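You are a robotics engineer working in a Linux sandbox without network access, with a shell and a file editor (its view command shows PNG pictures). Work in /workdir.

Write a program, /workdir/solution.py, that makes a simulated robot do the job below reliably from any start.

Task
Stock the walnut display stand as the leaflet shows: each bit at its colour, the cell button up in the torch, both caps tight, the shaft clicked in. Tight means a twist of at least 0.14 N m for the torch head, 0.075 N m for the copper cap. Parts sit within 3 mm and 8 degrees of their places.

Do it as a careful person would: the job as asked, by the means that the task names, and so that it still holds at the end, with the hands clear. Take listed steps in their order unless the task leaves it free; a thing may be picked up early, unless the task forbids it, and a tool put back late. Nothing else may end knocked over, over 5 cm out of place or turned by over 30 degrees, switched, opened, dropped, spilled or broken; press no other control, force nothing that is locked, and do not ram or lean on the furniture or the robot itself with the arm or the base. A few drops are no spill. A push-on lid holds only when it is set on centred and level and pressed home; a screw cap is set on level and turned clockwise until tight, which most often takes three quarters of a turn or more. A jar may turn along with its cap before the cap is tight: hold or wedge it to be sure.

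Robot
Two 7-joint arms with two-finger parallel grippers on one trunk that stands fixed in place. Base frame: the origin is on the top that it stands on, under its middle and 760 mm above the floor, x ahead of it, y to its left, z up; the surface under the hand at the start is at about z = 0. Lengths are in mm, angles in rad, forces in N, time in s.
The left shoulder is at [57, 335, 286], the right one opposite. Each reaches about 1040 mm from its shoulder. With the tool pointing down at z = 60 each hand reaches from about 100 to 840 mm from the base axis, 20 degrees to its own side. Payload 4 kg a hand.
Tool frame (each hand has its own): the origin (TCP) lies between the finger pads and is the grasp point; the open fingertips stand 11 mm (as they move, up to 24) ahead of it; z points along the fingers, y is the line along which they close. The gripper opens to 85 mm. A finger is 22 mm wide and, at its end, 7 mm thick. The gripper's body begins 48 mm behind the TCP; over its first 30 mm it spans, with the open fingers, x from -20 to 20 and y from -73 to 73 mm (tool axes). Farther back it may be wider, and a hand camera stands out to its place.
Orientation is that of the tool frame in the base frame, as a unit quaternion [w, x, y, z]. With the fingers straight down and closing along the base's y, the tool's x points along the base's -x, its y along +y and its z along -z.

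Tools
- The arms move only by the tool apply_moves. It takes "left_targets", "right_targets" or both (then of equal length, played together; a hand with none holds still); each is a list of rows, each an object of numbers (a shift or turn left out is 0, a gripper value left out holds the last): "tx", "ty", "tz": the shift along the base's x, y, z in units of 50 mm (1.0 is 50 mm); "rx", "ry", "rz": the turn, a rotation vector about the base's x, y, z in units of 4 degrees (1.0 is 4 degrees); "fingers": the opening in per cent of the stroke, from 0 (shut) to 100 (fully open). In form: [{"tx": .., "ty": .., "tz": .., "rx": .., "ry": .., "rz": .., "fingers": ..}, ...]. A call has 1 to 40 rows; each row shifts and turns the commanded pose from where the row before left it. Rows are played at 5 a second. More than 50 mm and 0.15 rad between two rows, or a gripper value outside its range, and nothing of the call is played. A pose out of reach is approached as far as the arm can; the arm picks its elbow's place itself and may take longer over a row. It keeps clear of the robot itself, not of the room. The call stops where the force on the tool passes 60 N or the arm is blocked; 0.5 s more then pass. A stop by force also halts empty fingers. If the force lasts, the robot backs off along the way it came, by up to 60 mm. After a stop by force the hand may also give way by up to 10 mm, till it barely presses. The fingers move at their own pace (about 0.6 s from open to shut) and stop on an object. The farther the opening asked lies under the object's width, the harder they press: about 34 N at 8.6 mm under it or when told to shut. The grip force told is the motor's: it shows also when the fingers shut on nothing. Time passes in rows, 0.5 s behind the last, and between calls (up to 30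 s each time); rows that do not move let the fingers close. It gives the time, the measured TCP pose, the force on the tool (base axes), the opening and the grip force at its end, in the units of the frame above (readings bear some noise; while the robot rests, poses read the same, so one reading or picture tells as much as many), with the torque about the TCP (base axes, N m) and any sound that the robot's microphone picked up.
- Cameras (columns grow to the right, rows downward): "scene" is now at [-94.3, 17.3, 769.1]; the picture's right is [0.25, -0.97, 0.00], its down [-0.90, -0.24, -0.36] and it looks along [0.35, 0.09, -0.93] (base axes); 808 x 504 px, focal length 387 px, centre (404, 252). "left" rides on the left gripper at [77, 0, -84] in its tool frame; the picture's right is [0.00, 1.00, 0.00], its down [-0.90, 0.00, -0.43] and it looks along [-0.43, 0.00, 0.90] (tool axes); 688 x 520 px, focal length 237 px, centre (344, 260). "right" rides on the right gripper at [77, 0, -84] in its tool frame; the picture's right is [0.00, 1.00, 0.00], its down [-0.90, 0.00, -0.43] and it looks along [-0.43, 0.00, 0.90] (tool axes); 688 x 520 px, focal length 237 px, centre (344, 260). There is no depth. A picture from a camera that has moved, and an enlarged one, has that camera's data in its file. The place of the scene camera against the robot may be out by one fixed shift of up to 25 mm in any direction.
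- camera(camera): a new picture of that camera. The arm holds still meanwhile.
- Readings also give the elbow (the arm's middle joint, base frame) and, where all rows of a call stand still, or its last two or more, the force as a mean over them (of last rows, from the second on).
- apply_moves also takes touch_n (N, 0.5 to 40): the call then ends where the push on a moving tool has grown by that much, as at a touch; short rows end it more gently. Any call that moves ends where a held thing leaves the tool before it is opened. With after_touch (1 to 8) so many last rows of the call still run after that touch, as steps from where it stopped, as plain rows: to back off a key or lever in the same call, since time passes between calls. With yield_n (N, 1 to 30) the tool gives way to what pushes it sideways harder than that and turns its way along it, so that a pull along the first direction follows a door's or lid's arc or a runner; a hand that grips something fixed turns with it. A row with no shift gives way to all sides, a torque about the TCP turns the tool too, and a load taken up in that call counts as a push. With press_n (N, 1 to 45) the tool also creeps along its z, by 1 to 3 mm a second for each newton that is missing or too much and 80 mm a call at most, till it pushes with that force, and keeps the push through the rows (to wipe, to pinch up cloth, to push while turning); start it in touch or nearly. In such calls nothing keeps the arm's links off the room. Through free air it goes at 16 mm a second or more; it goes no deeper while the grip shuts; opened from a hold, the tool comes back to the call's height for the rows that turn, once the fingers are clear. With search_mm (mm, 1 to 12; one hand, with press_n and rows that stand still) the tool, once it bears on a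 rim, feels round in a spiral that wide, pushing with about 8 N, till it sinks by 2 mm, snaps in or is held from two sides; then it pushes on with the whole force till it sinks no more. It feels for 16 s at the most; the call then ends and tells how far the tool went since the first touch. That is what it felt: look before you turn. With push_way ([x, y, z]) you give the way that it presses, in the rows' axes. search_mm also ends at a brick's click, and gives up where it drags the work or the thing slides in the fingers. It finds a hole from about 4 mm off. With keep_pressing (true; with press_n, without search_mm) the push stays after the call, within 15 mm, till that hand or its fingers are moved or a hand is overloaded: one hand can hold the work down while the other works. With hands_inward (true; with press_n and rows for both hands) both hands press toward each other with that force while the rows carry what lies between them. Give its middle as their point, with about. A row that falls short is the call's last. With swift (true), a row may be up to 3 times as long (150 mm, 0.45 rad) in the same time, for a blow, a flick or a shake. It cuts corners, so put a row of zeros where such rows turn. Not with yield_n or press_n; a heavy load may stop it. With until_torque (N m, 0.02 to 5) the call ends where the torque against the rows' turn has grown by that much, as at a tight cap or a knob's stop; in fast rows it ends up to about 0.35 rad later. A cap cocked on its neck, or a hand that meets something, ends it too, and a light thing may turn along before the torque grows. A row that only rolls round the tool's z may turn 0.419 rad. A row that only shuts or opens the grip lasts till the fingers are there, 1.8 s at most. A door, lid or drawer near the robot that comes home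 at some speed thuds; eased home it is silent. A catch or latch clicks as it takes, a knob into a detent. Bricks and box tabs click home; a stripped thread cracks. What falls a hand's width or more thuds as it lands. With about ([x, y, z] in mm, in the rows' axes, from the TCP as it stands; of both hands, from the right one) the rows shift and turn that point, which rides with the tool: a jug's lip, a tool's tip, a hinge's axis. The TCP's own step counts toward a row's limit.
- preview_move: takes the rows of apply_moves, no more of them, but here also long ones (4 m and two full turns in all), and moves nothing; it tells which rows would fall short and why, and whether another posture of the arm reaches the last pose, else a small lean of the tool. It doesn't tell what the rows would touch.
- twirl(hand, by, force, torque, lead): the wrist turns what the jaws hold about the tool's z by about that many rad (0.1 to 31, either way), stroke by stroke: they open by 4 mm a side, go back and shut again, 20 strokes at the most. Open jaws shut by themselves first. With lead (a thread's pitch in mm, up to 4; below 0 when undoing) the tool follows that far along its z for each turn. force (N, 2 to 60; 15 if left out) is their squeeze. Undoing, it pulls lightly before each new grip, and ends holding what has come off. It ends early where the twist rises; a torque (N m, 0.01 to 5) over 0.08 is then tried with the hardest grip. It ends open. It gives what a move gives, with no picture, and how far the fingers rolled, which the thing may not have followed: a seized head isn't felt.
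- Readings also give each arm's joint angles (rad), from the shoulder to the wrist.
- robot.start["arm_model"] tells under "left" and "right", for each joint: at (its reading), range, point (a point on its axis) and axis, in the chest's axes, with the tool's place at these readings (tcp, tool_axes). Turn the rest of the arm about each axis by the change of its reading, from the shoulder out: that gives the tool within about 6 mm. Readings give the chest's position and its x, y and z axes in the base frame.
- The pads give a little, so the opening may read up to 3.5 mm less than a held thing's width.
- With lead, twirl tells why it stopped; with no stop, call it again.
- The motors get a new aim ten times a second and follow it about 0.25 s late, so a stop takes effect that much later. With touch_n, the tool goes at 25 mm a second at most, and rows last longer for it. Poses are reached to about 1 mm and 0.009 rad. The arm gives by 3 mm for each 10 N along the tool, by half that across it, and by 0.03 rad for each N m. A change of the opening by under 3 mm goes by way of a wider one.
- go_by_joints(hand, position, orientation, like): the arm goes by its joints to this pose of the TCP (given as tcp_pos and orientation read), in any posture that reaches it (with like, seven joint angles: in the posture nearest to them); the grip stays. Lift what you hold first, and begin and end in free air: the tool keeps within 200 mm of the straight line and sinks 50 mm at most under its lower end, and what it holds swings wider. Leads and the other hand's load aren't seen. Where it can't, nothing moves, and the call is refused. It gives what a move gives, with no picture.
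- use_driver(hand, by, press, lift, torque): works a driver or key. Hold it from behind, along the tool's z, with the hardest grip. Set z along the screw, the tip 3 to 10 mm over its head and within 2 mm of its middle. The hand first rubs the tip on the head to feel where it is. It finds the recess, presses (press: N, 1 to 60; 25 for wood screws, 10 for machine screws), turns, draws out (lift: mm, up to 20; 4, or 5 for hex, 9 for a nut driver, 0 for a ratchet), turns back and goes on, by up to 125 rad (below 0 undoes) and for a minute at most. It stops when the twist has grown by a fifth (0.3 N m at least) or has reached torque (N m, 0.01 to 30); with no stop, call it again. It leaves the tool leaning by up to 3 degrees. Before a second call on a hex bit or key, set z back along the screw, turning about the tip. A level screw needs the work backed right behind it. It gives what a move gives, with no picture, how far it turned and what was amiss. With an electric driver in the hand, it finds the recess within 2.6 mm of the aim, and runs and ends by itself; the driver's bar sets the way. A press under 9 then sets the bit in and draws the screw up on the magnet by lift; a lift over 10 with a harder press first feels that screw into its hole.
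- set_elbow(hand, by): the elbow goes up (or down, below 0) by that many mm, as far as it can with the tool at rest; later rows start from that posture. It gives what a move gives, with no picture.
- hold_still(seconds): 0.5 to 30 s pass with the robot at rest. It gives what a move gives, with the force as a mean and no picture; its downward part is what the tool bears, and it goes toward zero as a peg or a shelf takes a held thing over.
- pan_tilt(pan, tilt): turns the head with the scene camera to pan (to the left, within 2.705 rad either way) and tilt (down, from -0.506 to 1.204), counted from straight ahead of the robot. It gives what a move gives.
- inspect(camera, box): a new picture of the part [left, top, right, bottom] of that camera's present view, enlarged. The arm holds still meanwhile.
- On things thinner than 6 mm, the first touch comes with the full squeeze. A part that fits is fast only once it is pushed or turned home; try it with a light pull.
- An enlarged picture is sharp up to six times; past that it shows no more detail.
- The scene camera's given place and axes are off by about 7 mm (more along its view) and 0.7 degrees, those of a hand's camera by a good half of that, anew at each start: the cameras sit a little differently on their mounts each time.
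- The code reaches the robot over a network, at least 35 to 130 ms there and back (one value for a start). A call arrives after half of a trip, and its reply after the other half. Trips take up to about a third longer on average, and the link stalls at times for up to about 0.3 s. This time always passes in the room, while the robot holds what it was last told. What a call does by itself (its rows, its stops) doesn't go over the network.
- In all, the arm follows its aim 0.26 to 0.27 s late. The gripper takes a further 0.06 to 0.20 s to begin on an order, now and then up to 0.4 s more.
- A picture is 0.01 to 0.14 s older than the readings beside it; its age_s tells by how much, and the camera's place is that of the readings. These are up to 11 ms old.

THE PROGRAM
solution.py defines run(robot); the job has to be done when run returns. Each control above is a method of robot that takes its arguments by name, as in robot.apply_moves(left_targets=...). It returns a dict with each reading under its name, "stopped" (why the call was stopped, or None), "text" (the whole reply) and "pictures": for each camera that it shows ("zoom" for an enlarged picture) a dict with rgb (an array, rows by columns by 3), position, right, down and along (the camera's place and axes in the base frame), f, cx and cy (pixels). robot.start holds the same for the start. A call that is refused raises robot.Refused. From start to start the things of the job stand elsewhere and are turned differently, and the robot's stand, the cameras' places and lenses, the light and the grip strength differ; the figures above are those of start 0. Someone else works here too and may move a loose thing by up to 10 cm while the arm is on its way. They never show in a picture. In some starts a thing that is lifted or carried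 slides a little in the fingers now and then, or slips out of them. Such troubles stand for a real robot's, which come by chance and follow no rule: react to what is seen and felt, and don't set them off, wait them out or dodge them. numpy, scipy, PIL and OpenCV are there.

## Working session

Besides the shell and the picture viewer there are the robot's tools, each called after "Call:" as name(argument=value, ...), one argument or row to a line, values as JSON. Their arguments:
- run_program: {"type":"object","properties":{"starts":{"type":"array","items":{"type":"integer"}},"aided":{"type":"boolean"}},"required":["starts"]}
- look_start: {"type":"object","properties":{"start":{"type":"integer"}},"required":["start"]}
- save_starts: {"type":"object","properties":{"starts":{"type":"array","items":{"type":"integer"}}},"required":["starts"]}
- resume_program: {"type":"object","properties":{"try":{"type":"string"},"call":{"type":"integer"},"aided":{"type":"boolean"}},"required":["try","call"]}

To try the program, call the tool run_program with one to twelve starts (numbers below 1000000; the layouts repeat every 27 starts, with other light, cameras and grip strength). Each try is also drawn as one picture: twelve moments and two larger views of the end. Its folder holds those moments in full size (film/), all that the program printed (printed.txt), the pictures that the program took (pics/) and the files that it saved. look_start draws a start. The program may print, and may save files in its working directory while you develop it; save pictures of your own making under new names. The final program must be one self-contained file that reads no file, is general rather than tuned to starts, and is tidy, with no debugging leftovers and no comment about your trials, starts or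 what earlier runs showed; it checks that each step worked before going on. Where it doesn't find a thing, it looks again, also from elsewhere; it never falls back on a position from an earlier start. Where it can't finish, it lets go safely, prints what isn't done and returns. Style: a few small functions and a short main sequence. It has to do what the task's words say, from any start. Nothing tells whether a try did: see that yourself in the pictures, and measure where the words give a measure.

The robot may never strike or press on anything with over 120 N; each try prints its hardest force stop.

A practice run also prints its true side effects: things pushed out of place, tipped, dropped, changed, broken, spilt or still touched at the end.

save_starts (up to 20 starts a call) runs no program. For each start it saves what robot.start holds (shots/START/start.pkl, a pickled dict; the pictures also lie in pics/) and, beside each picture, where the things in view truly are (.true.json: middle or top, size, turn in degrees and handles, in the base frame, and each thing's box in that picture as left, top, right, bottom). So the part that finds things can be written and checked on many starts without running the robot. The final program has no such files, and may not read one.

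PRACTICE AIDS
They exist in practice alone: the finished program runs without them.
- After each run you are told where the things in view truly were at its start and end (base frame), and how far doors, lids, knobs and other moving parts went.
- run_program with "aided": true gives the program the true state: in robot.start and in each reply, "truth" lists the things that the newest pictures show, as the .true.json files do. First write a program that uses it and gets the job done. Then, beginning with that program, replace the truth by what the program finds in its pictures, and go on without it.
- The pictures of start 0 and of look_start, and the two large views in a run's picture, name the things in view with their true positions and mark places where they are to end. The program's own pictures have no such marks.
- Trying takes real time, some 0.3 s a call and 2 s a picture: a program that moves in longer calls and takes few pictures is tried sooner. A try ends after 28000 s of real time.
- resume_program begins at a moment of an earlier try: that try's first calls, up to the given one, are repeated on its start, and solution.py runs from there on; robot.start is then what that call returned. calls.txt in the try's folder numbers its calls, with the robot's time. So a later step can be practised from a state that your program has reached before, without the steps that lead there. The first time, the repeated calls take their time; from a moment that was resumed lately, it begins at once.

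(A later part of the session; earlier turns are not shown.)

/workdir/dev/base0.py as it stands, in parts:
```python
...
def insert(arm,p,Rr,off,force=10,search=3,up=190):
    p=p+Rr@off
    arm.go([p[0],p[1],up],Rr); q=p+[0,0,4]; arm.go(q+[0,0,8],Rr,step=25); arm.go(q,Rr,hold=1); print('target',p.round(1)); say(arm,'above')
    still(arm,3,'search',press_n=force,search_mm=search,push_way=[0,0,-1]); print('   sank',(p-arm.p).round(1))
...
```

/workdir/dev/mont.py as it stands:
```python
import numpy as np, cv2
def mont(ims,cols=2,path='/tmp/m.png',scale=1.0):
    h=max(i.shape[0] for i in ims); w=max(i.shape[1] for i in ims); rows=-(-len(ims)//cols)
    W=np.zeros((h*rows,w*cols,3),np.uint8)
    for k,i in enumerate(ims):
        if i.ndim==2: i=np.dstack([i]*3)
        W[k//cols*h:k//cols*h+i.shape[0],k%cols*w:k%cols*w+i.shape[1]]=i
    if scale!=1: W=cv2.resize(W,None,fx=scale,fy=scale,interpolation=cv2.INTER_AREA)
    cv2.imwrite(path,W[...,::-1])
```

```bash
mkdir -p /workdir/dev/src; cd /workdir/dev/src; cat > a_model.py <<'E'
"""Stocks the walnut display stand in the order that its leaflet shows.

Lengths are in mm. A pose is a 4 x 4 matrix, in the base frame unless said otherwise.
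Things are found by fitting models of their edges to the hand cameras' pictures.
"""
import functools
import itertools
from dataclasses import dataclass, field

import cv2
import numpy as np
from scipy.optimize import least_squares
from scipy.spatial.transform import Rotation

DEG = np.pi / 180
inv = np.linalg.inv
norm = np.linalg.norm


class Mishap(Exception):
    """A step did not work out."""


# ---------------------------------------------------------------- geometry

def rigid(shift=(0, 0, 0), turn=(0, 0, 0)):
    """The pose with this origin and this rotation vector."""
    matrix = np.eye(4)
    matrix[:3, :3] = cv2.Rodrigues(np.array(turn, float))[0]
    matrix[:3, 3] = shift
    return matrix


def pose(x=0, y=0, z=0, yaw=0, pitch=0):
    """The pose at x, y, z, turned about z and then about its own y by so many degrees."""
    return rigid((x, y, z), (0, 0, yaw * DEG)) @ rigid(turn=(0, pitch * DEG, 0))


def turn_of(matrix):
    return Rotation.from_matrix(matrix[:3, :3]).as_rotvec()


def apply(matrix, points):
    return np.asarray(points, float) @ matrix[:3, :3].T + matrix[:3, 3]


def raised(matrix, by):
    return pose(z=by) @ matrix


def unit(vectors):
    return vectors / np.maximum(norm(vectors, axis=-1, keepdims=True), 1e-9)


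def ring(radius, corners=24):
    angles = np.arange(corners) * 2 * np.pi / corners
    return radius * np.c_[np.cos(angles), np.sin(angles)]


def hexagon(flats):
    return ring(flats / np.sqrt(3), 6)


def oblong(length, width):
    return np.array([[1, -1], [1, 1], [-1, 1], [-1, -1]]) * [length / 2, width / 2]


def level(outline, z, x=0, y=0):
    return np.c_[outline + [x, y], np.full(len(outline), z)]


def prism(outline, low, high, top=None):
    """Corners of the convex solid from an outline up to the same or another one."""
    return np.vstack([level(outline, low), level(outline if top is None else top, high)])


# ---------------------------------------------------------------- the things of the job

@dataclass(eq=False)
class Thing:
    """A rigid body; it rides on its parent, or on the table if it has none."""
    name: str
    solids: list = field(default_factory=list)   # convex pieces
    lines: list = field(default_factory=list)    # closed lines on its upper side
    holes: list = field(default_factory=list)    # the same, and darker inside than outside
    parent: object = None
    local: np.ndarray = None                     # pose on the parent; None while unknown

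    @property
    def pose(self):
        return self.local if self.parent is None else self.parent.pose @ self.local

    def put(self, parent, where):
        self.parent, self.local = parent, where if parent is None else inv(parent.pose) @ where


@dataclass(eq=False)
class Part(Thing):
    """A thing to be stocked. It stands on its origin, with z up."""
    tray: Thing = None
    nest: tuple = ()          # its place in the tray
    holder: Thing = None
    seat: tuple = ()          # its place on the holder
    depth: float = 0          # how far it is put into the holder
    width: float = 0          # between the pads
    faces: int = 24           # ways round in which it can be gripped
    turns: int = 24           # ways round in which it may sit
    holds: tuple = ()         # heights on it where the fingertips may end, best first
    offsets: tuple = (0,)     # places along its x where it may be gripped
    colour: tuple = None      # Lab hue in degrees and least chroma of its first solid
    torque: float = 0         # with which it is screwed tight

    @property
    def place(self):
        return self.holder.pose @ pose(*self.seat)

    @property
    def length(self):
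        return max(solid[:, 2].max() for solid in self.solids)

    @property
    def middle(self):
        return apply(self.pose, [0, 0, self.length / 2])


def board(name, length, width, height, holes):
    lines = [level(oblong(length, width), height)]
    return Thing(name, [prism(oblong(length, width), 0, height)], lines,
                 [level(outline, height, x, y) for outline, x, y in holes])


def leaflet():
    """A sheet that leans back from its foot; steps stand in for its bulk."""
    steps = [prism(oblong(440, 230 - y) + [0, 115 + y / 2], 0, 1.8 * (y + 19))
             for y in range(0, 152, 19)]
    panels = [level(oblong(105, 100), 0, x, 150) for x in (-157.5, -52.5, 52.5, 157.5)]
    panels += [level(oblong(210, 100), 0, x, 50) for x in (-105, 105)]
    slope = rigid(turn=(60 * DEG, 0, 0))
    return Thing("leaflet", steps, [apply(slope, panel) for panel in panels])


BIT_NESTS = {"red": (0, -22), "orange": (42, 16), "yellow": (-42, 16),
             "green": (-42, -22), "blue": (0, 16), "white": (42, -22)}
BIT_HUES = {"red": (30, 20), "orange": (58, 20), "yellow": (92, 20),
            "green": (140, 14), "blue": (280, 12), "white": (0, 0)}
RAIL_HOLES = [(21 * k - 52.5, 2.5) for k in range(6)]


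def make_boards():
    stand = board("stand", 260, 116, 32, [
        (hexagon(25.8), -102, 28), (hexagon(22.9), -50, 28), (hexagon(18.8), 0, 28),
        (ring(6.15), 48, 28), (oblong(17.4, 7.6), 100, 28), (oblong(132, 22), -54, -27),
        (ring(23), 48, -27), (oblong(34.6, 5.6), 103, -27)])
    beige = board("beige tray", 144, 168, 19, [
        (hexagon(26), -50, 56), (ring(10), -10, 58), (ring(6.4), 22, 42),
        (oblong(17.6, 7.6), 50, 62), (hexagon(19), 46, -4)])
    grey = board("grey tray", 144, 168, 19, [
        (hexagon(23), -32, 60), (ring(4.5), 30, 60),
        *[(ring(4.5), x, y) for x, y in BIT_NESTS.values()]])
    return stand, beige, grey


def make_parts(stand, beige, grey):
    """The parts, in the leaflet's order."""
    barrel = Part("torch barrel", [prism(hexagon(24), 0, 63), prism(ring(11.4), 63, 71)],
                  tray=beige, nest=(-50, 56, 5), holder=stand, seat=(-102, 28, 10), depth=22,
                  width=24, faces=6, turns=6, holds=(33, 42), colour=(122, 14))
    handle = Part("driver handle", [prism(hexagon(21), 0, 56), prism(ring(9.5), 56, 62, ring(7)),
                                    prism(ring(7), 62, 77)],
                  tray=grey, nest=(-32, 60, 5), holder=stand, seat=(-50, 28, 10), depth=22,
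                  width=21, faces=6, turns=6, holds=(29, 25, 36), colour=(55, 22))
    capsule = Part("copper capsule", [prism(hexagon(17), 0, 44), prism(ring(6.3), 44, 51)],
                   tray=beige, nest=(46, -4, 5), holder=stand, seat=(0, 28, 10), depth=22,
                   width=17, faces=6, turns=6, holds=(25, 29), colour=(50, 16))
    cell = Part("cell", [prism(ring(9), 0, 65)],
                tray=beige, nest=(-10, 58, 5), holder=barrel, seat=(0, 0, 5.5), depth=65.5,
                width=18, holds=(47,), colour=(315, 16))
    cap = Part("copper cap", [prism(ring(10), 0, 14), prism(ring(10), 14, 18, ring(7.2))],
               tray=beige, nest=(2, -4, 19), holder=capsule, seat=(0, 0, 48.2), depth=2.8,
               width=20, holds=(3,), colour=(50, 16), torque=0.12)
    head = Part("torch head", [prism(ring(15), 0, 30)],
                tray=beige, nest=(-46, 0, 19), holder=barrel, seat=(0, 0, 67), depth=4,
                width=30, holds=(7, 13), torque=0.21)
    shaft = Part("extension shaft", [prism(ring(6), 36, 62), prism(hexagon(6.35), 0, 36)],
                 tray=grey, nest=(30, 60, 5), holder=handle, seat=(0, 0, 63.5), depth=13.5,
                 width=12, turns=6, holds=(38, 44))
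    pen = Part("pen", [prism(ring(5.5), 0, 111), prism(ring(3), 111, 119)],
               tray=beige, nest=(22, 42, 5), holder=stand, seat=(48, 28, 10), depth=22,
               width=11, holds=(66, 80), colour=(200, 10))
    bar = Part("pry bar", [prism(oblong(16, 6), 0, 80), prism(oblong(16, 6), 80, 100, oblong(16, 1))],
               tray=beige, nest=(50, 62, 5), holder=stand, seat=(100, 28, 10), depth=22,
               width=6, faces=2, turns=1, holds=(46, 60))
    rail = Part("bit rail", [prism(oblong(130, 20), 0, 16)],
                [level(oblong(130, 20), 16)] + [level(ring(3), 16, x, -6) for x, _ in RAIL_HOLES],
                [level(ring(4.2), 16, x, y) for x, y in RAIL_HOLES],
                tray=grey, nest=(0, -63, 19), holder=stand, seat=(-54, -27, 24), depth=8,
                width=20, faces=2, turns=1, holds=(10,), offsets=(0, -21, 30, 40, 48))
    bits = [Part(f"{name} bit", [prism(hexagon(6.35), 19, 35), prism(hexagon(6.35), 0, 19),
                                 prism(ring(3), 35, 48, ring(2))],
                 tray=grey, nest=(*BIT_NESTS[name], 5), holder=rail, seat=(*hole, 4), depth=12,
                 width=6.35, faces=6, holds=(19, 25), colour=BIT_HUES[name])
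            for name, hole in zip(BIT_NESTS, RAIL_HOLES)]
    compass = Part("compass", [prism(ring(22), 0, 17)], [level(ring(18.3), 17)],
                   tray=beige, nest=(-34, -56, 19), holder=stand, seat=(48, -27, 24), depth=8,
                   width=44, turns=1, holds=(10,))
    disc = apply(rigid((0, 0, 18), (90 * DEG, 0, 0)), prism(ring(18), -2, 2))
    token = Part("token", [disc],
                 tray=beige, nest=(37, -58, 5), holder=stand, seat=(103, -27, 18), depth=14,
                 width=4, faces=2, turns=1, holds=(18, 23), colour=(82, 20))
    return [barrel, handle, capsule, cell, cap, head, shaft, pen, bar, rail, *bits, compass, token]


# ---------------------------------------------------------------- the robot's body

DOWN = np.diag([-1.0, 1, -1, 1])
LENS = pose(77, 0, -84, pitch=-25.6) @ pose(yaw=90)
JOINT_LIMITS = np.array([3.05, 2.2, 3.05, 2.53, 3.05, 2.04, 3.05])
UPPER_ARM, FOREARM, WRIST = 420.8, 314.3, 309.5
TRUNK = [prism(oblong(110, 90) + [-60, 0], 0, 900),
         prism(ring(52) + [57, 333], 0, 340), prism(ring(52) + [57, -333], 0, 340)]


def fingertip(opening):
    """How far the fingers reach beyond the TCP."""
    return 24.5 - 13.5 * (max(opening, 0) / 85) ** 2.6


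@functools.lru_cache(None)
def hand_solids(opening):
    """The hand as eight-cornered pieces in the tool frame, each with its grain."""
    def slab(x0, x1, y0, y1, z):
        return np.array([[[x, y, z] for y in (y0, y1)] for x in (x0, x1)], float)

    tip, pad, knuckle = fingertip(opening), opening / 2, 63 + min(opening, 60) / 6
    finger = [slab(-11, 11, pad, pad + 7.2, tip), slab(-11, 11, pad, pad + 7.2, tip - 6),
              slab(-11, 11, pad, pad + 13, tip - 7), slab(-11, 11, pad, pad + 13, tip - 38),
              slab(-14, 14, pad + 3, pad + 30, tip - 46), slab(-14, 14, 15, knuckle, -62),
              slab(-14, 14, 15, knuckle, -88)]
    pieces = [(np.array(finger[k:k + 2]) * [1, side, 1], 4 if k < 3 else 7)
              for k in range(len(finger) - 1) for side in (1, -1)]
    for *outline, front, back, grain in [
            (-20, 20, -42, 42, -48, -100, 8), (-38, 38, -38, 38, -100, -170, 9),
            (-54, -30, -16, 16, -82, -120, 8), (40, 102, -14, 14, -82, -116, 8),
            (35, 80, -46, 46, -140, -170, 14), (-48, 48, -48, 48, -170, -360, 24)]:
        pieces.append((np.array([slab(*outline, front), slab(*outline, back)]), grain))
    return pieces


@functools.lru_cache(None)
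def hand_points(opening):
    """Points all over the hand's surface, in the tool frame."""
    points = []
    for corners, grain in hand_solids(opening):
        counts = [2 + int(norm(np.diff(corners, axis=k), axis=-1).max() / grain) for k in range(3)]
        shares = [np.linspace([1, 0], [0, 1], count) for count in counts]
        inside = np.zeros(counts, bool)
        inside[1:-1, 1:-1, 1:-1] = True
        points.append(np.einsum("ai,bj,ck,ijkx->abcx", *shares, corners)[~inside])
    return np.vstack(points)


def posture(sign, tool, swivel=0.35):
    """Joint angles of the left (sign 1) or right arm with the elbow up and a little outward."""
    shoulder = np.array([57, 335 * sign, 286])
    wrist = apply(tool, [0, 0, -WRIST])
    span, along = norm(wrist - shoulder), unit(wrist - shoulder)
    ahead = (UPPER_ARM ** 2 - FOREARM ** 2 + span ** 2) / (2 * span)
    up = unit([0, 0, 1] - along[2] * along)
    outward = np.cos(swivel) * up + sign * np.sin(swivel) * np.cross(up, along)
    elbow = shoulder + ahead * along + np.sqrt(max(UPPER_ARM ** 2 - ahead ** 2, 0)) * outward
    frame, angles = np.eye(3), []
    for link in (elbow - shoulder, wrist - elbow, tool[:3, 2]):
        x, y, z = frame.T @ link
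        angles += [np.arctan2(y, x), np.arctan2(np.hypot(x, y), z)]
        frame = frame @ pose(yaw=angles[-2] / DEG, pitch=angles[-1] / DEG)[:3, :3]
    x, y, _ = frame.T @ tool[:3, 0]
    return np.array([*angles, np.arctan2(-y, -x)]) * [-sign, 1, sign, 1, sign, 1, sign]


def slack(sign, tool):
    """How many rad the arm is from a joint's limit or from a stretched elbow or wrist."""
    angles = posture(sign, tool)
    return min((JOINT_LIMITS - np.abs(angles)).min(), angles[3] - 0.3, angles[5] - 0.2)


def footprints(solids):
    """Each solid as an upright block: centre, heading, half sizes, corner radius and top."""
    blocks = []
    for solid in solids:
        outline = cv2.convexHull(solid[:, :2].astype(np.float32))
        centre, size, heading = cv2.minAreaRect(outline)
        radius = min(size) / 2 if cv2.contourArea(outline) < 0.85 * np.prod(size) else 0
        blocks.append([*centre, heading * DEG, *(np.array(size) / 2 - radius), radius, solid[:, 2].max()])
    return np.array(blocks)


def clearances(points, blocks, horizon=25):
    """The least distance from the points to each block that is near."""
    gaps = []
    low, high = points.min(0), points.max(0)
    for x, y, heading, half_x, half_y, radius, top in blocks:
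        extent = np.hypot(half_x, half_y) + radius + horizon
        if top + horizon < low[2] or np.any(low[:2] - extent > (x, y)) or np.any(high[:2] + extent < (x, y)):
            continue
        dx, dy, dz = (points[points[:, 2] < top + horizon] - [x, y, top]).T
        u = np.abs(dx * np.cos(heading) + dy * np.sin(heading)) - half_x
        v = np.abs(dy * np.cos(heading) - dx * np.sin(heading)) - half_y
        beside = np.hypot(np.maximum(u, 0), np.maximum(v, 0)) - radius
        gaps.append(np.hypot(np.maximum(beside, 0), np.maximum(dz, 0)).min(initial=horizon))
    return np.array(gaps + [low[2]])


E
cat > b_vision.py <<'E'
# ---------------------------------------------------------------- vision

class View:
    """A picture of a hand camera. Its place comes from the tool's, which is known better."""

    def __init__(self, picture, tool, lens, opening):
        self.focal, self.centre = picture["f"], np.array([picture["cx"], picture["cy"]]) - 0.5
        self.tool, self.lens, self.opening = tool, lens, round(opening)
        self.rgb = cv2.GaussianBlur(np.asarray(picture["rgb"], np.float32), (0, 0), 0.8)
        self.size = np.array(self.rgb.shape[1::-1])

    @property
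    def eye(self):
        return self.tool @ self.lens.pose

    def project(self, points):
        seen = apply(inv(self.eye), points)
        return self.centre + self.focal * seen[..., :2] / np.maximum(seen[..., 2:], 10)

    def spot(self, pixel, z):
        """The point at height z that a pixel shows."""
        ray = self.eye[:3, :3] @ [*(pixel - self.centre) / self.focal, 1]
        return self.eye[:3, 3] + ray * (z - self.eye[2, 3]) / ray[2]

    def sample(self, image, pixels):
        flat = pixels.reshape(len(pixels), -1, 2).astype(np.float32)
        values = cv2.remap(image, flat, None, cv2.INTER_LINEAR, borderMode=cv2.BORDER_REPLICATE)
        return values.reshape(pixels.shape[:-1] + image.shape[2:])

    def mask(self, solids, grow=0):
        """The pixels that convex solids cover."""
        mask = np.zeros(self.rgb.shape[:2], np.uint8)
        for solid in solids:
            hull = cv2.convexHull(np.round(self.project(solid) * 4).astype(np.int32))
            cv2.fillConvexPoly(mask, hull, 1, shift=2)
        widen = cv2.dilate if grow > 0 else cv2.erode
        return widen(mask, np.ones((2 * abs(grow) + 1,) * 2, np.uint8)) > 0

    def covers(self, mask, pixels):
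        """Which pixels lie under the mask or outside the picture."""
        inside = np.clip(pixels, 4, self.size - 5)
        column, row = np.round(inside).astype(int).T
        return mask[row, column] | np.any(inside != pixels, axis=1)

    def fingers(self):
        return [apply(self.tool, corners.reshape(-1, 3)) for corners, _ in hand_solids(self.opening)[:10]]


def solids_of(things):
    return [apply(thing.pose, solid) for thing in things for solid in thing.solids]


def dotted(loops, step=2.0):
    """Points along closed lines, and the lines' directions there."""
    points, directions = [np.empty((0, 3))], [np.empty((0, 3))]
    for loop in loops:
        sides = np.roll(loop, -1, 0) - loop
        ends = np.cumsum(norm(sides, axis=1))
        marks = np.arange(step / 2, ends[-1], step)
        side = np.searchsorted(ends, marks)
        directions.append(unit(sides[side]))
        points.append(loop[side] + sides[side] - (ends[side] - marks)[:, None] * directions[-1])
    return np.vstack(points), np.vstack(directions)


def visible_edges(view, thing, others):
    """Points on the thing's edges that the view shows: own place, direction, and whether a hole's."""
    where, eye, is_part = thing.pose, view.eye[:3, 3], isinstance(thing, Part)
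    outlines = [solid[cv2.convexHull(view.project(apply(where, solid)).astype(np.float32),
                                     returnPoints=False)[:, 0]] for solid in thing.solids if is_part]
    facing = apply(inv(where), eye)[2] > thing.solids[0][:, 2].max()
    step = 1.2 if is_part else 2.5
    groups = [dotted(outlines, step), dotted(thing.lines * int(facing), step),
              dotted(thing.holes * int(facing), step)]
    points, directions = map(np.vstack, zip(*groups))
    kind = np.repeat(range(3), [len(group[0]) for group in groups])
    placed = apply(where, points)
    pixels = view.project(placed)
    nearer = [other for other in others if other is not thing and isinstance(other, Part) and (
        not is_part or norm(other.middle - eye) < norm(thing.middle - eye))]
    hidden = view.covers(view.mask(view.fingers() + solids_of(nearer), 4), pixels)
    if is_part:
        hidden |= (kind == 0) & view.covers(view.mask(solids_of([thing]), -2), pixels)
        if isinstance(thing.parent, Thing):
            hidden |= placed[:, 2] < max(solid[:, 2].max() for solid in solids_of([thing.parent]))
    return points[~hidden], directions[~hidden], kind[~hidden] == 2


class Match:
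    """The edges in a picture that lie within reach of a thing's own."""

    def __init__(self, view, thing, others, reach):
        self.view, self.thing = view, thing
        points, directions, is_hole = visible_edges(view, thing, others)
        self.count, self.points, self.clarity = len(points), points[:0], np.zeros(0)
        if self.count < 8:
            return
        placed = apply(thing.pose, points)
        pixels = view.project(placed)
        along = unit(view.project(apply(thing.pose, points + directions)) - pixels)
        outward = np.c_[-along[:, 1], along[:, 0]]
        scale = view.focal / apply(inv(view.eye), placed)[:, 2]
        steps = np.arange(-int(2 * reach * np.median(scale)) - 3, int(2 * reach * np.median(scale)) + 4) / 2
        strip = sum(view.sample(view.rgb, (pixels + k * along)[:, None] + steps[:, None] * outward[:, None])
                    for k in (-2, -1, 0, 1, 2)) / 5
        slope = (strip[:, 2:] - strip[:, :-2]) / np.sqrt(strip.mean((1, 2), keepdims=True) + 15)
        slope = np.where(is_hole[:, None], slope.sum(2) / np.sqrt(3), norm(slope, axis=2))
        steps = steps[1:-1]
        peak = (slope * np.exp(-0.5 * (steps / scale[:, None] / reach) ** 2))[:, 1:-1].argmax(1) + 1
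        before, top, after = (slope[np.arange(len(peak)), peak + k] for k in (-1, 0, 1))
        offset = steps[peak] + np.clip(0.25 * (before - after) / np.minimum(before - 2 * top + after, -1e-6), -0.5, 0.5)
        found = (top >= before) & (top >= after) & (top > 0.15)
        self.points, self.outward, self.scale = points[found], outward[found], scale[found]
        self.pixels = (pixels + offset[:, None] * outward)[found]
        self.clarity = top[found] / (top[found] + 0.6)

    def errors(self):
        """How far the model's edges are from the picture's."""
        if not len(self.points):
            return np.zeros(0)
        pixels = self.view.project(apply(self.thing.pose, self.points))
        return np.sum((pixels - self.pixels) * self.outward, axis=1) / self.scale


def adjust(pairs, unknowns, others, reaches):
    """Moves things till their edges fall on those in the pictures.

    pairs are (view, thing); unknowns are (thing, axes to move in, spread along and about each).
    """
    starts = [thing.pose for thing, _, _ in unknowns]
    spreads = np.concatenate([spread for _, _, spread in unknowns]).astype(float)
    free, moves = spreads > 0, np.zeros(len(spreads))

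    def move(values):
        moves[free] = values
        for (thing, axes, _), start, by in zip(unknowns, starts, moves.reshape(-1, 6)):
            thing.put(thing.parent, axes @ rigid(by[:3], by[3:] * DEG) @ inv(axes) @ start)

    def errors(values):
        move(values)
        return np.concatenate([match.errors() * match.clarity for match in matches]
                              + [0.3 * reach * values / spreads[free]])

    for reach in reaches:
        matches = [Match(view, thing, others, reach) for view, thing in pairs]
        move(least_squares(errors, moves[free], loss="cauchy", f_scale=reach / 5, max_nfev=8).x)


def support(views, things, others):
    """The share of the things' visible edges that the pictures bear out, from 0 to 1."""
    total = count = 0
    for view, thing in itertools.product(views, things):
        match = Match(view, thing, others, 1.5)
        if len(match.points):
            total += np.sum(match.clarity / (1 + (match.errors() * match.scale / (1 + 0.3 * match.scale)) ** 4))
        count += match.count
    return total / (count + 10)


def slide(views, thing, others, reaches, spread=20):
    """Fits a thing that may have shifted and turned on the level."""
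    centre = thing.middle if isinstance(thing, Part) else thing.pose[:3, 3]
    turning = spread * (3 if isinstance(thing, Part) and thing.length > 30 else 0.5)
    adjust([(view, thing) for view in views],
           [(thing, rigid(centre), (spread, spread, 0, 0, 0, turning))], others, reaches)
    return support(views, [thing], others)


def edge_map(views, z, grid):
    """How edges run on a level grid at height z, as complex numbers of twice their angle."""
    points = np.dstack([grid, np.full(grid.shape[:2], z)])
    runs, nearest = np.zeros(grid.shape[:2], complex), np.full(grid.shape[:2], np.inf)
    for view in views:
        pixels = view.project(points)
        flat = view.sample(np.sqrt(cv2.GaussianBlur(view.rgb, (0, 0), 1.2) + 15), pixels)
        run = np.sum((np.gradient(flat, axis=0) + 1j * np.gradient(flat, axis=1)) ** 2, axis=2)
        distance = norm(points - view.eye[:3, 3], axis=2)
        distance[view.covers(view.mask(view.fingers(), 4), pixels.reshape(-1, 2)).reshape(distance.shape)] = np.inf
        runs = np.where(distance < nearest, run / (np.abs(run) + 0.15), runs)
        nearest = np.minimum(nearest, distance)
    return cv2.GaussianBlur(np.dstack([runs.real, runs.imag]).astype(np.float32), (0, 0), 0.9)


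def board_guesses(views, thing, yaws, count, cell=3):
    """The poses at which a flat thing's edges agree best with those on the table."""
    points, directions = dotted(thing.lines + thing.holes, cell / 2)
    z = points[:, 2].min()
    points, directions = points[points[:, 2] < z + 1], directions[points[:, 2] < z + 1]
    grid = np.dstack(np.meshgrid(np.arange(0, 660, cell), np.arange(-660, 660, cell), indexing="ij"))
    runs = edge_map(views, z, grid)
    half = int(norm(points[:, :2], axis=1).max() / cell) + 1
    scores = []
    for yaw in yaws:
        rows, columns = (np.round(apply(pose(yaw=yaw), points)[:, :2] / cell).astype(int) + half).T
        kernel = np.zeros((2 * half + 1,) * 2, complex)
        np.add.at(kernel, (rows, columns), -(np.exp(1j * yaw * DEG) * (directions @ [1, 1j, 0])) ** 2)
        scores.append(sum(cv2.filter2D(runs[..., k], -1, side.astype(np.float32), borderType=cv2.BORDER_CONSTANT)
                          for k, side in enumerate((kernel.real, kernel.imag))))
    scores, guesses = np.array(scores), []
    for _ in range(count):
        k, row, column = np.unravel_index(scores.argmax(), scores.shape)
        guesses.append(pose(*grid[row, column], yaw=yaws[k]))
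        alike = np.abs((np.array(yaws) - yaws[k] + 180) % 360 - 180) < 20
        scores[alike, max(row - 8, 0):row + 9, max(column - 8, 0):column + 9] = -np.inf
    return guesses


def find_board(views, thing, cargo, yaws=range(0, 360, 3), count=6):
    """Finds the stand, a tray or the leaflet; what rides on it tells which way round it is."""
    fits = []
    for guess in board_guesses(views, thing, yaws, count):
        thing.put(None, guess)
        own = slide(views, thing, cargo, (8, 5, 3))
        fits.append((own + support(views, cargo, cargo), own, thing.pose))
    _, own, best = max(fits, key=lambda fit: fit[0])
    thing.put(None, best)
    return fits


def likeness(view, colour):
    """How much each pixel is of a colour, from 0 to 1."""
    hue, least = colour
    _, a, b = cv2.split(cv2.cvtColor(view.rgb / 255, cv2.COLOR_RGB2Lab))
    off = (np.arctan2(b, a) / DEG - hue + 180) % 360 - 180
    return np.exp(-(off / 24) ** 4) * np.clip(np.hypot(a, b) / least * 2 - 1, 0, 1)


def resting_poses(part):
    """The ways in which a part can rest on the table, with its first solid's middle over the origin."""
    middle = part.solids[0].mean(0)
    lying = [pose(z=part.width / 2, yaw=yaw, pitch=90) @ pose(yaw=90, z=-middle[2]) for yaw in range(0, 360, 12)]
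    return [pose()] + lying


def contrast(view, like, part, search=0):
    """How much more of the part's colour its outline holds than the band round it, and at what shift."""
    body = view.mask(solids_of([part])[:1])
    if body.sum() < 20:
        return 0, np.zeros(2)
    x, y, w, h = cv2.boundingRect(body.astype(np.uint8))
    width = max(3, int(5 * view.focal / norm(part.middle - view.eye[:3, 3])))
    pad = width + search
    body = np.pad(body[y:y + h, x:x + w], width).astype(np.float32)
    band = cv2.dilate(body, np.ones((2 * width + 1,) * 2, np.uint8)) - body
    patch = cv2.copyMakeBorder(like, pad, pad, pad, pad, cv2.BORDER_CONSTANT)[y:y + h + 2 * pad, x:x + w + 2 * pad]
    scores = cv2.matchTemplate(patch, body / body.sum() - 1.5 * band / band.sum(), cv2.TM_CCORR)
    _, best, _, where = cv2.minMaxLoc(scores)
    return best, np.array(where) - search


def loose_guesses(view, like, part):
    """Scored poses in which the part would explain a patch of its colour."""
    count, _, boxes, centres = cv2.connectedComponentsWithStats((like > 0.5).astype(np.uint8))
    middle = part.solids[0].mean(0)
    for box, centre in zip(boxes[1:], centres[1:]):
        across = np.sqrt(box[4]) * view.eye[2, 3] / view.focal
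        if not 0.4 * part.width < across < 3.5 * part.width:
            continue
        for rest in resting_poses(part):
            z = apply(rest, middle)[2]
            part.put(None, pose(*view.spot(centre, z)[:2]) @ rest)
            score, shift = contrast(view, like, part, 10)
            yield score, pose(*view.spot(centre + shift, z)[:2]) @ rest


E
cd ..; cat > t1.py <<'E'
import sys,pickle,time,glob
exec(open('src/a_model.py').read()+open('src/b_vision.py').read())
from mont import mont
np.set_printoptions(suppress=True,linewidth=200,precision=2)
TR=pickle.load(open('truth.pkl','rb'))
def toolpose(p,q):
    T=np.eye(4); T[:3,:3]=Rotation.from_quat([*q[1:],q[0]]).as_matrix(); T[:3,3]=p; return T
def mkviews(L,lens=None):
    lens=lens or {s:Thing(s,local=LENS.copy()) for s in ('left','right')}
    return [View(d,toolpose(d['tcp'],d['quat']),lens[d['side']],d['opening']) for d in L],lens
def xyy(T): return np.array([T[0,3],T[1,3],np.arctan2(T[1,0],T[0,0])/DEG])
def draw(view,things,others=None,col=(0,255,255)):
    im=np.ascontiguousarray((255*(view.rgb/255)**0.7).astype(np.uint8))
    for t in things:
        p,_,_=visible_edges(view,t,things if others is None else others)
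        for u in view.project(apply(t.pose,p)): im[int(round(u[1])),int(round(u[0]))]=col
    return im
SURV={int(r.split('start')[1]):r for r in sorted(glob.glob('/workdir/runs/009_*')+glob.glob('/workdir/runs/010_*')) if glob.glob(r+'/log.pkl')}
if __name__=='__main__':
    print(LENS); ims=[]
    for n,r in SURV.items():
        V,lens=mkviews(pickle.load(open(r+'/log.pkl','rb')))
        B=make_boards(); P=make_parts(*B); lf=leaflet()
        for p in P: p.parent,p.local=p.tray,pose(*p.nest)
        t=time.time()
        for b in B:
            cargo=[p for p in P[4:] if p.tray is b]
            f=find_board(V,b,cargo); print(n,b.name,xyy(b.pose),np.array(sorted([x[:2] for x in f],reverse=True))[:4].ravel(),end=' ')
            if b is B[0]: tt=TR[n]['walnut display stand']; print(tt['centre'][:2],tt['yaw'],end='')
            print()
        f=find_board(V,lf,[],range(-105,-74,2),10); print('leaflet',xyy(lf.pose),np.array(sorted([x[1] for x in f],reverse=True))[:4],round(time.time()-t,1))
        if len(ims)<4: ims+=[draw(v,[*B,lf,*P[4:]]) for v in V]
    mont(ims,2)
E
python3 t1.py
```

```text
[[  0.    -0.9   -0.43  77.  ]
 [  1.     0.     0.     0.  ]
 [  0.    -0.43   0.9  -84.  ]
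 [  0.     0.     0.     1.  ]]
0 stand [245.    23.84 -93.  ] [0.33 0.33 0.23 0.23 0.17 0.17 0.17 0.17] [248.0, 17.0] -93.0
0 beige tray [ 272.24 -201.09  -89.59] [0.95 0.45 0.56 0.47 0.51 0.46 0.47 0.38] 
0 grey tray [256.13 262.1  -80.02] [1.04 0.57 0.63 0.55 0.53 0.42 0.49 0.4 ] 
leaflet [376.42  55.76 -89.89] [0.38 0.32 0.31 0.3 ] 36.2
1 stand [252.61 -13.36 -87.47] [0.31 0.31 0.11 0.11 0.09 0.09 0.09 0.09] [259.0, -15.0] -87.0
1 beige tray [ 264.57 -254.36  -90.48] [1.06 0.61 0.57 0.51 0.38 0.32 0.34 0.23] 
1 grey tray [258.5  237.91 -88.83] [0.74 0.36 0.63 0.56 0.63 0.55 0.45 0.39] 
leaflet [371.36  11.29 -90.8 ] [0.35 0.27 0.24 0.23] 35.4
16 stand [233.45  22.32 -90.94] [0.2  0.2  0.13 0.13 0.12 0.12 0.12 0.12] [231.0, 23.0] -92.0
16 beige tray [ 227.6  -206.65  -89.82] [0.79 0.36 0.44 0.33 0.4  0.28 0.4  0.36] 
16 grey tray [223.54 259.66 -90.25] [0.85 0.44 0.48 0.36 0.45 0.4  0.44 0.36] 
leaflet [329.93  48.44 -89.35] [0.29 0.28 0.23 0.19] 36.1
2 stand [436.05 -27.33  90.11] [0.24 0.24 0.17 0.17 0.16 0.16 0.15 0.15] [211.0, 44.0] -51.0
2 beige tray [ 272.52 -202.83  -90.21] [0.78 0.33 0.42 0.31 0.37 0.29 0.35 0.2 ] 
2 grey tray [282.6  274.4  -90.38] [0.65 0.34 0.46 0.35 0.42 0.35 0.41 0.31] 
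leaflet [386.46  51.61 -90.13] [0.38 0.25 0.25 0.25] 37.2
5 stand [200.57 -11.42 118.6 ] [0.21 0.21 0.13 0.13 0.13 0.13 0.11 0.11] [195.0, -11.0] 118.0
5 beige tray [ 274.45 -259.63  -89.25] [0.9  0.51 0.49 0.45 0.39 0.32 0.36 0.32] 
5 grey tray [270.69 227.4  -87.18] [0.88 0.42 0.57 0.52 0.55 0.51 0.44 0.37] 
leaflet [383.95  -1.68 -89.79] [0.29 0.24 0.2  0.19] 35.4
21 stand [188.42  36.17 -68.87] [0.3  0.3  0.16 0.16 0.13 0.13 0.09 0.09] [183.0, 34.0] -69.0
21 beige tray [ 223.77 -203.77  -89.46] [0.93 0.48 0.52 0.39 0.35 0.29 0.35 0.3 ] 
21 grey tray [217.7  282.39 -90.64] [0.88 0.45 0.56 0.5  0.5  0.44 0.45 0.4 ] 
leaflet [333.04  49.35 -89.85] [0.23 0.21 0.2  0.19] 34.3
22 stand [ 195.35 -148.87  151.26] [0.44 0.44 0.23 0.23 0.22 0.22 0.19 0.19] [196.0, -147.0] 151.0
22 beige tray [ 272.42 -356.4   -89.91] [1.1  0.6  0.61 0.54 0.39 0.33 0.34 0.28] 
22 grey tray [ 272.45 -356.39   90.11] [0.7  0.63 0.7  0.41 0.7  0.62 0.45 0.38] 
leaflet [378.49 -99.54 -89.35] [0.32 0.28 0.27 0.27] 35.1
24 stand [149.69  89.29  72.33] [0.44 0.44 0.21 0.21 0.21 0.21 0.15 0.15] [158.0, 90.0] 73.0
24 beige tray [ 226.12 -158.34  -90.01] [0.88 0.49 0.53 0.46 0.5  0.44 0.5  0.42] 
24 grey tray [216.13 324.28 -90.32] [1.11 0.61 0.61 0.55 0.58 0.5  0.54 0.42] 
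leaflet [326.31  93.05 -88.87] [0.32 0.25 0.23 0.22] 34.8
3 stand [188.07 -80.28 -95.01] [0.41 0.41 0.23 0.23 0.19 0.19 0.15 0.15] [186.0, -81.0] -95.0
3 beige tray [ 274.77 -303.84  -90.08] [1.1  0.56 0.58 0.49 0.46 0.38 0.39 0.33] 
3 grey tray [258.46 153.74 -82.01] [0.76 0.44 0.69 0.57 0.66 0.56 0.48 0.4 ] 
leaflet [380.44 -50.58 -89.86] [0.35 0.23 0.22 0.22] 36.3
6 stand [257.77  77.81 -99.3 ] [0.22 0.22 0.17 0.17 0.16 0.16 0.14 0.14] [260.0, 78.0] -99.0
6 beige tray [ 270.64 -163.37  -89.54] [0.82 0.42 0.49 0.4  0.33 0.29 0.33 0.27] 
6 grey tray [250.06 303.65 -88.77] [0.65 0.31 0.52 0.45 0.52 0.44 0.43 0.36] 
leaflet [375.04  96.41 -89.21] [0.37 0.29 0.24 0.24] 36.3
8 stand [253.88  47.41 -94.83] [0.33 0.33 0.18 0.18 0.17 0.17 0.15 0.15] [250.0, 46.0] -95.0
8 beige tray [ 269.73 -205.77  -90.56] [0.71 0.26 0.48 0.4  0.42 0.37 0.37 0.26] 
8 grey tray [260.93 275.01 -88.22] [0.85 0.43 0.54 0.46 0.46 0.36 0.37 0.32] 
leaflet [379.4   49.08 -89.81] [0.38 0.29 0.26 0.24] 36.6
```

```bash
cd /workdir/dev; cat > /tmp/p.py <<'E'
import sys; sys.path.insert(0,'.')
from t1 import *
import cProfile,pstats
V,lens=mkviews(pickle.load(open(SURV[0]+'/log.pkl','rb')))
B=make_boards(); P=make_parts(*B); lf=leaflet()
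for p in P: p.parent,p.local=p.tray,pose(*p.nest)
def f():
    for b in B: find_board(V,b,[p for p in P[4:] if p.tray is b])
cProfile.run('f()','/tmp/prof'); pstats.Stats('/tmp/prof').sort_stats('tottime').print_stats(14)
E
python3 /tmp/p.py | cut -c1-150 | tail -22; nproc; python3 -c "import cv2,numpy,scipy;print(cv2.__version__,numpy.__version__,scipy.__version__,cv2.getNumThreads())"
```

```text
         776174 function calls (770306 primitive calls) in 33.244 seconds

   Ordered by: internal time
   List reduced from 305 to 14 due to restriction <14>

   ncalls  tottime  percall  cumtime  percall filename:lineno(function)
      720   27.177    0.038   27.177    0.038 {filter2D}
     5544    1.143    0.000    1.145    0.000 {built-in method numpy.array}
    22452    0.383    0.000    0.399    0.000 <string>:43(apply)
     9666    0.294    0.000    0.904    0.000 <string>:328(project)
     1332    0.279    0.000    0.504    0.000 <string>:416(<genexpr>)
    16135    0.274    0.000    0.274    0.000 {method 'reduce' of 'numpy.ufunc' objects}
     1116    0.206    0.000    0.206    0.000 {remap}
     2062    0.151    0.000    0.151    0.000 {Rodrigues}
      582    0.135    0.000   27.857    0.048 {built-in method builtins.sum}
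      240    0.122    0.001    0.122    0.001 {method 'argmax' of 'numpy.ndarray' objects}
      312    0.115    0.000    2.806    0.009 <string>:404(__init__)
      486    0.114    0.000    0.919    0.002 <string>:342(mask)
      318    0.108    0.000    0.108    0.000 {dilate}


2
4.12.0 2.3.5 1.16.1 2
```

View /tmp/m.png

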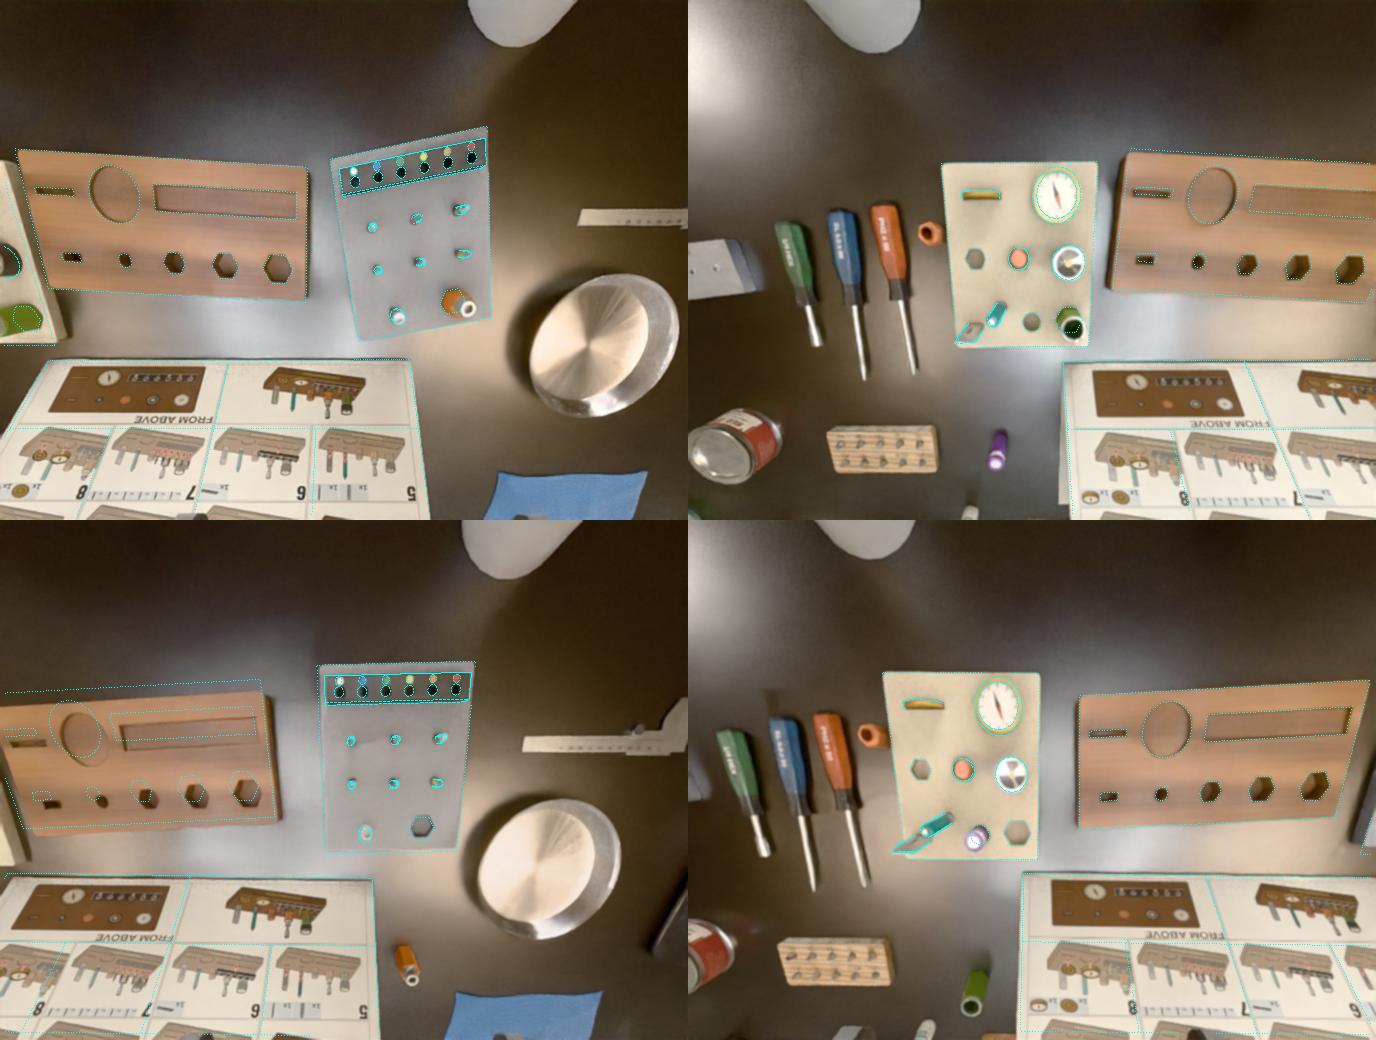

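```bash
cd /workdir/dev; python3 - <<'E'
s=open('src/b_vision.py').read()
a=s.index('def edge_map'); b=s.index('def likeness')
new='''def edge_map(view, points):
    """How edges run on a level grid of points, as complex numbers of twice their angle."""
    pixels = view.project(points)
    flat = view.sample(np.sqrt(cv2.GaussianBlur(view.rgb, (0, 0), 1.2) + 15), pixels)
    runs = np.sum((np.gradient(flat, axis=0) + 1j * np.gradient(flat, axis=1)) ** 2, axis=2)
    runs[view.covers(view.mask(view.fingers(), 4), pixels.reshape(-1, 2)).reshape(runs.shape)] = 0
    return gaussian_filter(runs / (np.abs(runs) + 0.15), 0.9).astype(np.complex64)


def board_guesses(view, thing, yaws, count=4, cell=3, size=256):
    """The poses at which a flat thing's lowest edges agree best with those in the picture."""
    points, directions = dotted(thing.lines + thing.holes, cell / 2)
    z = points[:, 2].min()
    points, directions = points[points[:, 2] < z + 1], directions[points[:, 2] < z + 1]
    cells = (np.moveaxis(np.indices((size, size)), 0, -1) - size / 2) * cell
    grid = np.dstack([cells + view.eye[:2, 3], np.full((size, size), z)])
    spectrum = fft2(edge_map(view, grid))
    scores = []
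    for yaw in yaws:
        rows, columns = np.round(apply(pose(yaw=yaw), points)[:, :2] / cell).astype(int).T
        kernel = np.zeros((size, size), np.complex64)
        np.add.at(kernel, (rows, columns), -(np.exp(1j * yaw * DEG) * (directions @ [1, 1j, 0])) ** 2)
        scores.append(ifft2(spectrum * fft2(kernel).conj()).real)
    scores, guesses = np.array(scores), []
    for _ in range(count):
        k, row, column = np.unravel_index(scores.argmax(), scores.shape)
        guesses.append(pose(*grid[row, column, :2], yaw=yaws[k]))
        alike = np.abs((np.array(yaws) - yaws[k] + 180) % 360 - 180) < 20
        scores[alike, max(row - 8, 0):row + 9, max(column - 8, 0):column + 9] = -np.inf
    return guesses


def find_board(views, thing, cargo, yaws=range(0, 360, 3)):
    """Finds the stand, a tray or the leaflet; what rides on it helps to tell it from its likes."""
    fits = []
    for view in views:
        for guess in board_guesses(view, thing, yaws):
            thing.put(None, guess)
            own = slide([view], thing, cargo, (7, 4, 2))
            shown = len(visible_edges(view, thing, [])[0]) / len(dotted(thing.lines + thing.holes, 2.5)[0])
            fits.append(((own + support([view], cargo, cargo)) * min(shown / 0.8, 1), own, thing.pose))
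    _, own, best = max(fits, key=lambda fit: fit[0])
    thing.put(None, best)
    return fits


'''
open('src/b_vision.py','w').write(s[:a]+new+s[b:])
s=open('src/a_model.py').read()
s=s.replace("from scipy.optimize","from scipy.fft import fft2, ifft2\nfrom scipy.ndimage import gaussian_filter\nfrom scipy.optimize")
open('src/a_model.py','w').write(s)
E
cat > t1b.py <<'E'
from t1 import *
for n,r in SURV.items():
    V,lens=mkviews(pickle.load(open(r+'/log.pkl','rb')))
    B=make_boards(); P=make_parts(*B); lf=leaflet()
    for p in P: p.parent,p.local=p.tray,pose(*p.nest)
    t=time.time(); o=f'{n}: '
    for b in [*B,lf]:
        cargo=[p for p in P[4:] if p.tray is b]
        f=find_board(V,b,cargo,*([range(-105,-74,2)] if b is lf else [])); f.sort(key=lambda x:-x[0])
        rival=max([x[0] for x in f if norm(x[2]-b.pose)>25 or norm(x[2][:3,:3]-b.pose[:3,:3])>.5]+[0])
        o+=f"{xyy(b.pose).round()} {f[0][0]:.2f}/{f[0][1]:.2f} r{rival:.2f} | "
    tt=TR[n]['walnut display stand']; print(o,tt['centre'][:2],tt['yaw'],round(time.time()-t,1))
E
python3 t1b.py
```

```text
0: [245.  24. -93.] 0.57/0.57 r0.28 | [ 272. -201.  -90.] 1.14/0.61 r0.55 | [256. 262. -80.] 1.03/0.56 r0.63 | [375.  53. -90.] 0.38/0.38 r0.29 |  [248.0, 17.0] -93.0 7.1
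1: [253. -14. -87.] 0.55/0.55 r0.27 | [ 265. -254.  -90.] 1.00/0.59 r0.56 | [259. 238. -89.] 0.73/0.38 r0.62 | [376.  12. -91.] 0.39/0.41 r0.24 |  [259.0, -15.0] -87.0 7.2
16: [232.  24. -92.] 0.54/0.54 r0.29 | [ 228. -207.  -90.] 0.84/0.43 r0.46 | [224. 260. -90.] 0.91/0.49 r0.49 | [332.  48. -91.] 0.35/0.40 r0.27 |  [231.0, 23.0] -92.0 7.6
2: [211.  43. -51.] 0.46/0.48 r0.27 | [ 273. -204.  -90.] 0.91/0.43 r0.49 | [283. 275. -90.] 0.64/0.34 r0.53 | [386.  49. -89.] 0.35/0.35 r0.27 |  [211.0, 44.0] -51.0 7.1
5: [200. -17. 118.] 0.41/0.41 r0.21 | [ 274. -260.  -89.] 0.92/0.52 r0.50 | [271. 227. -87.] 0.92/0.46 r0.57 | [383. -11. -89.] 0.29/0.32 r0.26 |  [195.0, -11.0] 118.0 7.4
21: [184.  34. -69.] 0.50/0.55 r0.26 | [ 224. -204.  -89.] 1.08/0.60 r0.56 | [218. 282. -91.] 0.84/0.43 r0.64 | [333.  49. -90.] 0.32/0.32 r0.24 |  [183.0, 34.0] -69.0 6.3
22: [ 195. -149.  151.] 0.57/0.57 r0.30 | [ 272. -356.  -90.] 1.11/0.62 r0.58 | [269. 128. -97.] 0.85/0.55 r0.71 | [ 378. -100.  -89.] 0.38/0.38 r0.23 |  [196.0, -147.0] 151.0 7.5
24: [150.  89.  72.] 0.66/0.66 r0.32 | [ 226. -158.  -90.] 1.17/0.72 r0.65 | [216. 324. -90.] 1.10/0.60 r0.77 | [323.  98. -89.] 0.26/0.26 r0.25 |  [158.0, 90.0] 73.0 6.3
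3: [188. -80. -95.] 0.60/0.60 r0.30 | [ 275. -304.  -90.] 1.13/0.60 r0.57 | [258. 154. -82.] 0.92/0.49 r0.64 | [382. -47. -90.] 0.37/0.37 r0.30 |  [186.0, -81.0] -95.0 7.1
6: [255.  69. -99.] 0.49/0.54 r0.25 | [ 271. -163.  -89.] 1.10/0.62 r0.59 | [ 271. -163.  -90.] 0.67/0.58 r0.65 | [375.  96. -89.] 0.39/0.39 r0.24 |  [260.0, 78.0] -99.0 6.7
8: [254.  48. -95.] 0.51/0.51 r0.26 | [ 270. -207.  -90.] 0.82/0.38 r0.49 | [261. 275. -88.] 0.88/0.49 r0.53 | [383.  47. -90.] 0.39/0.40 r0.37 |  [250.0, 46.0] -95.0 6.9
```

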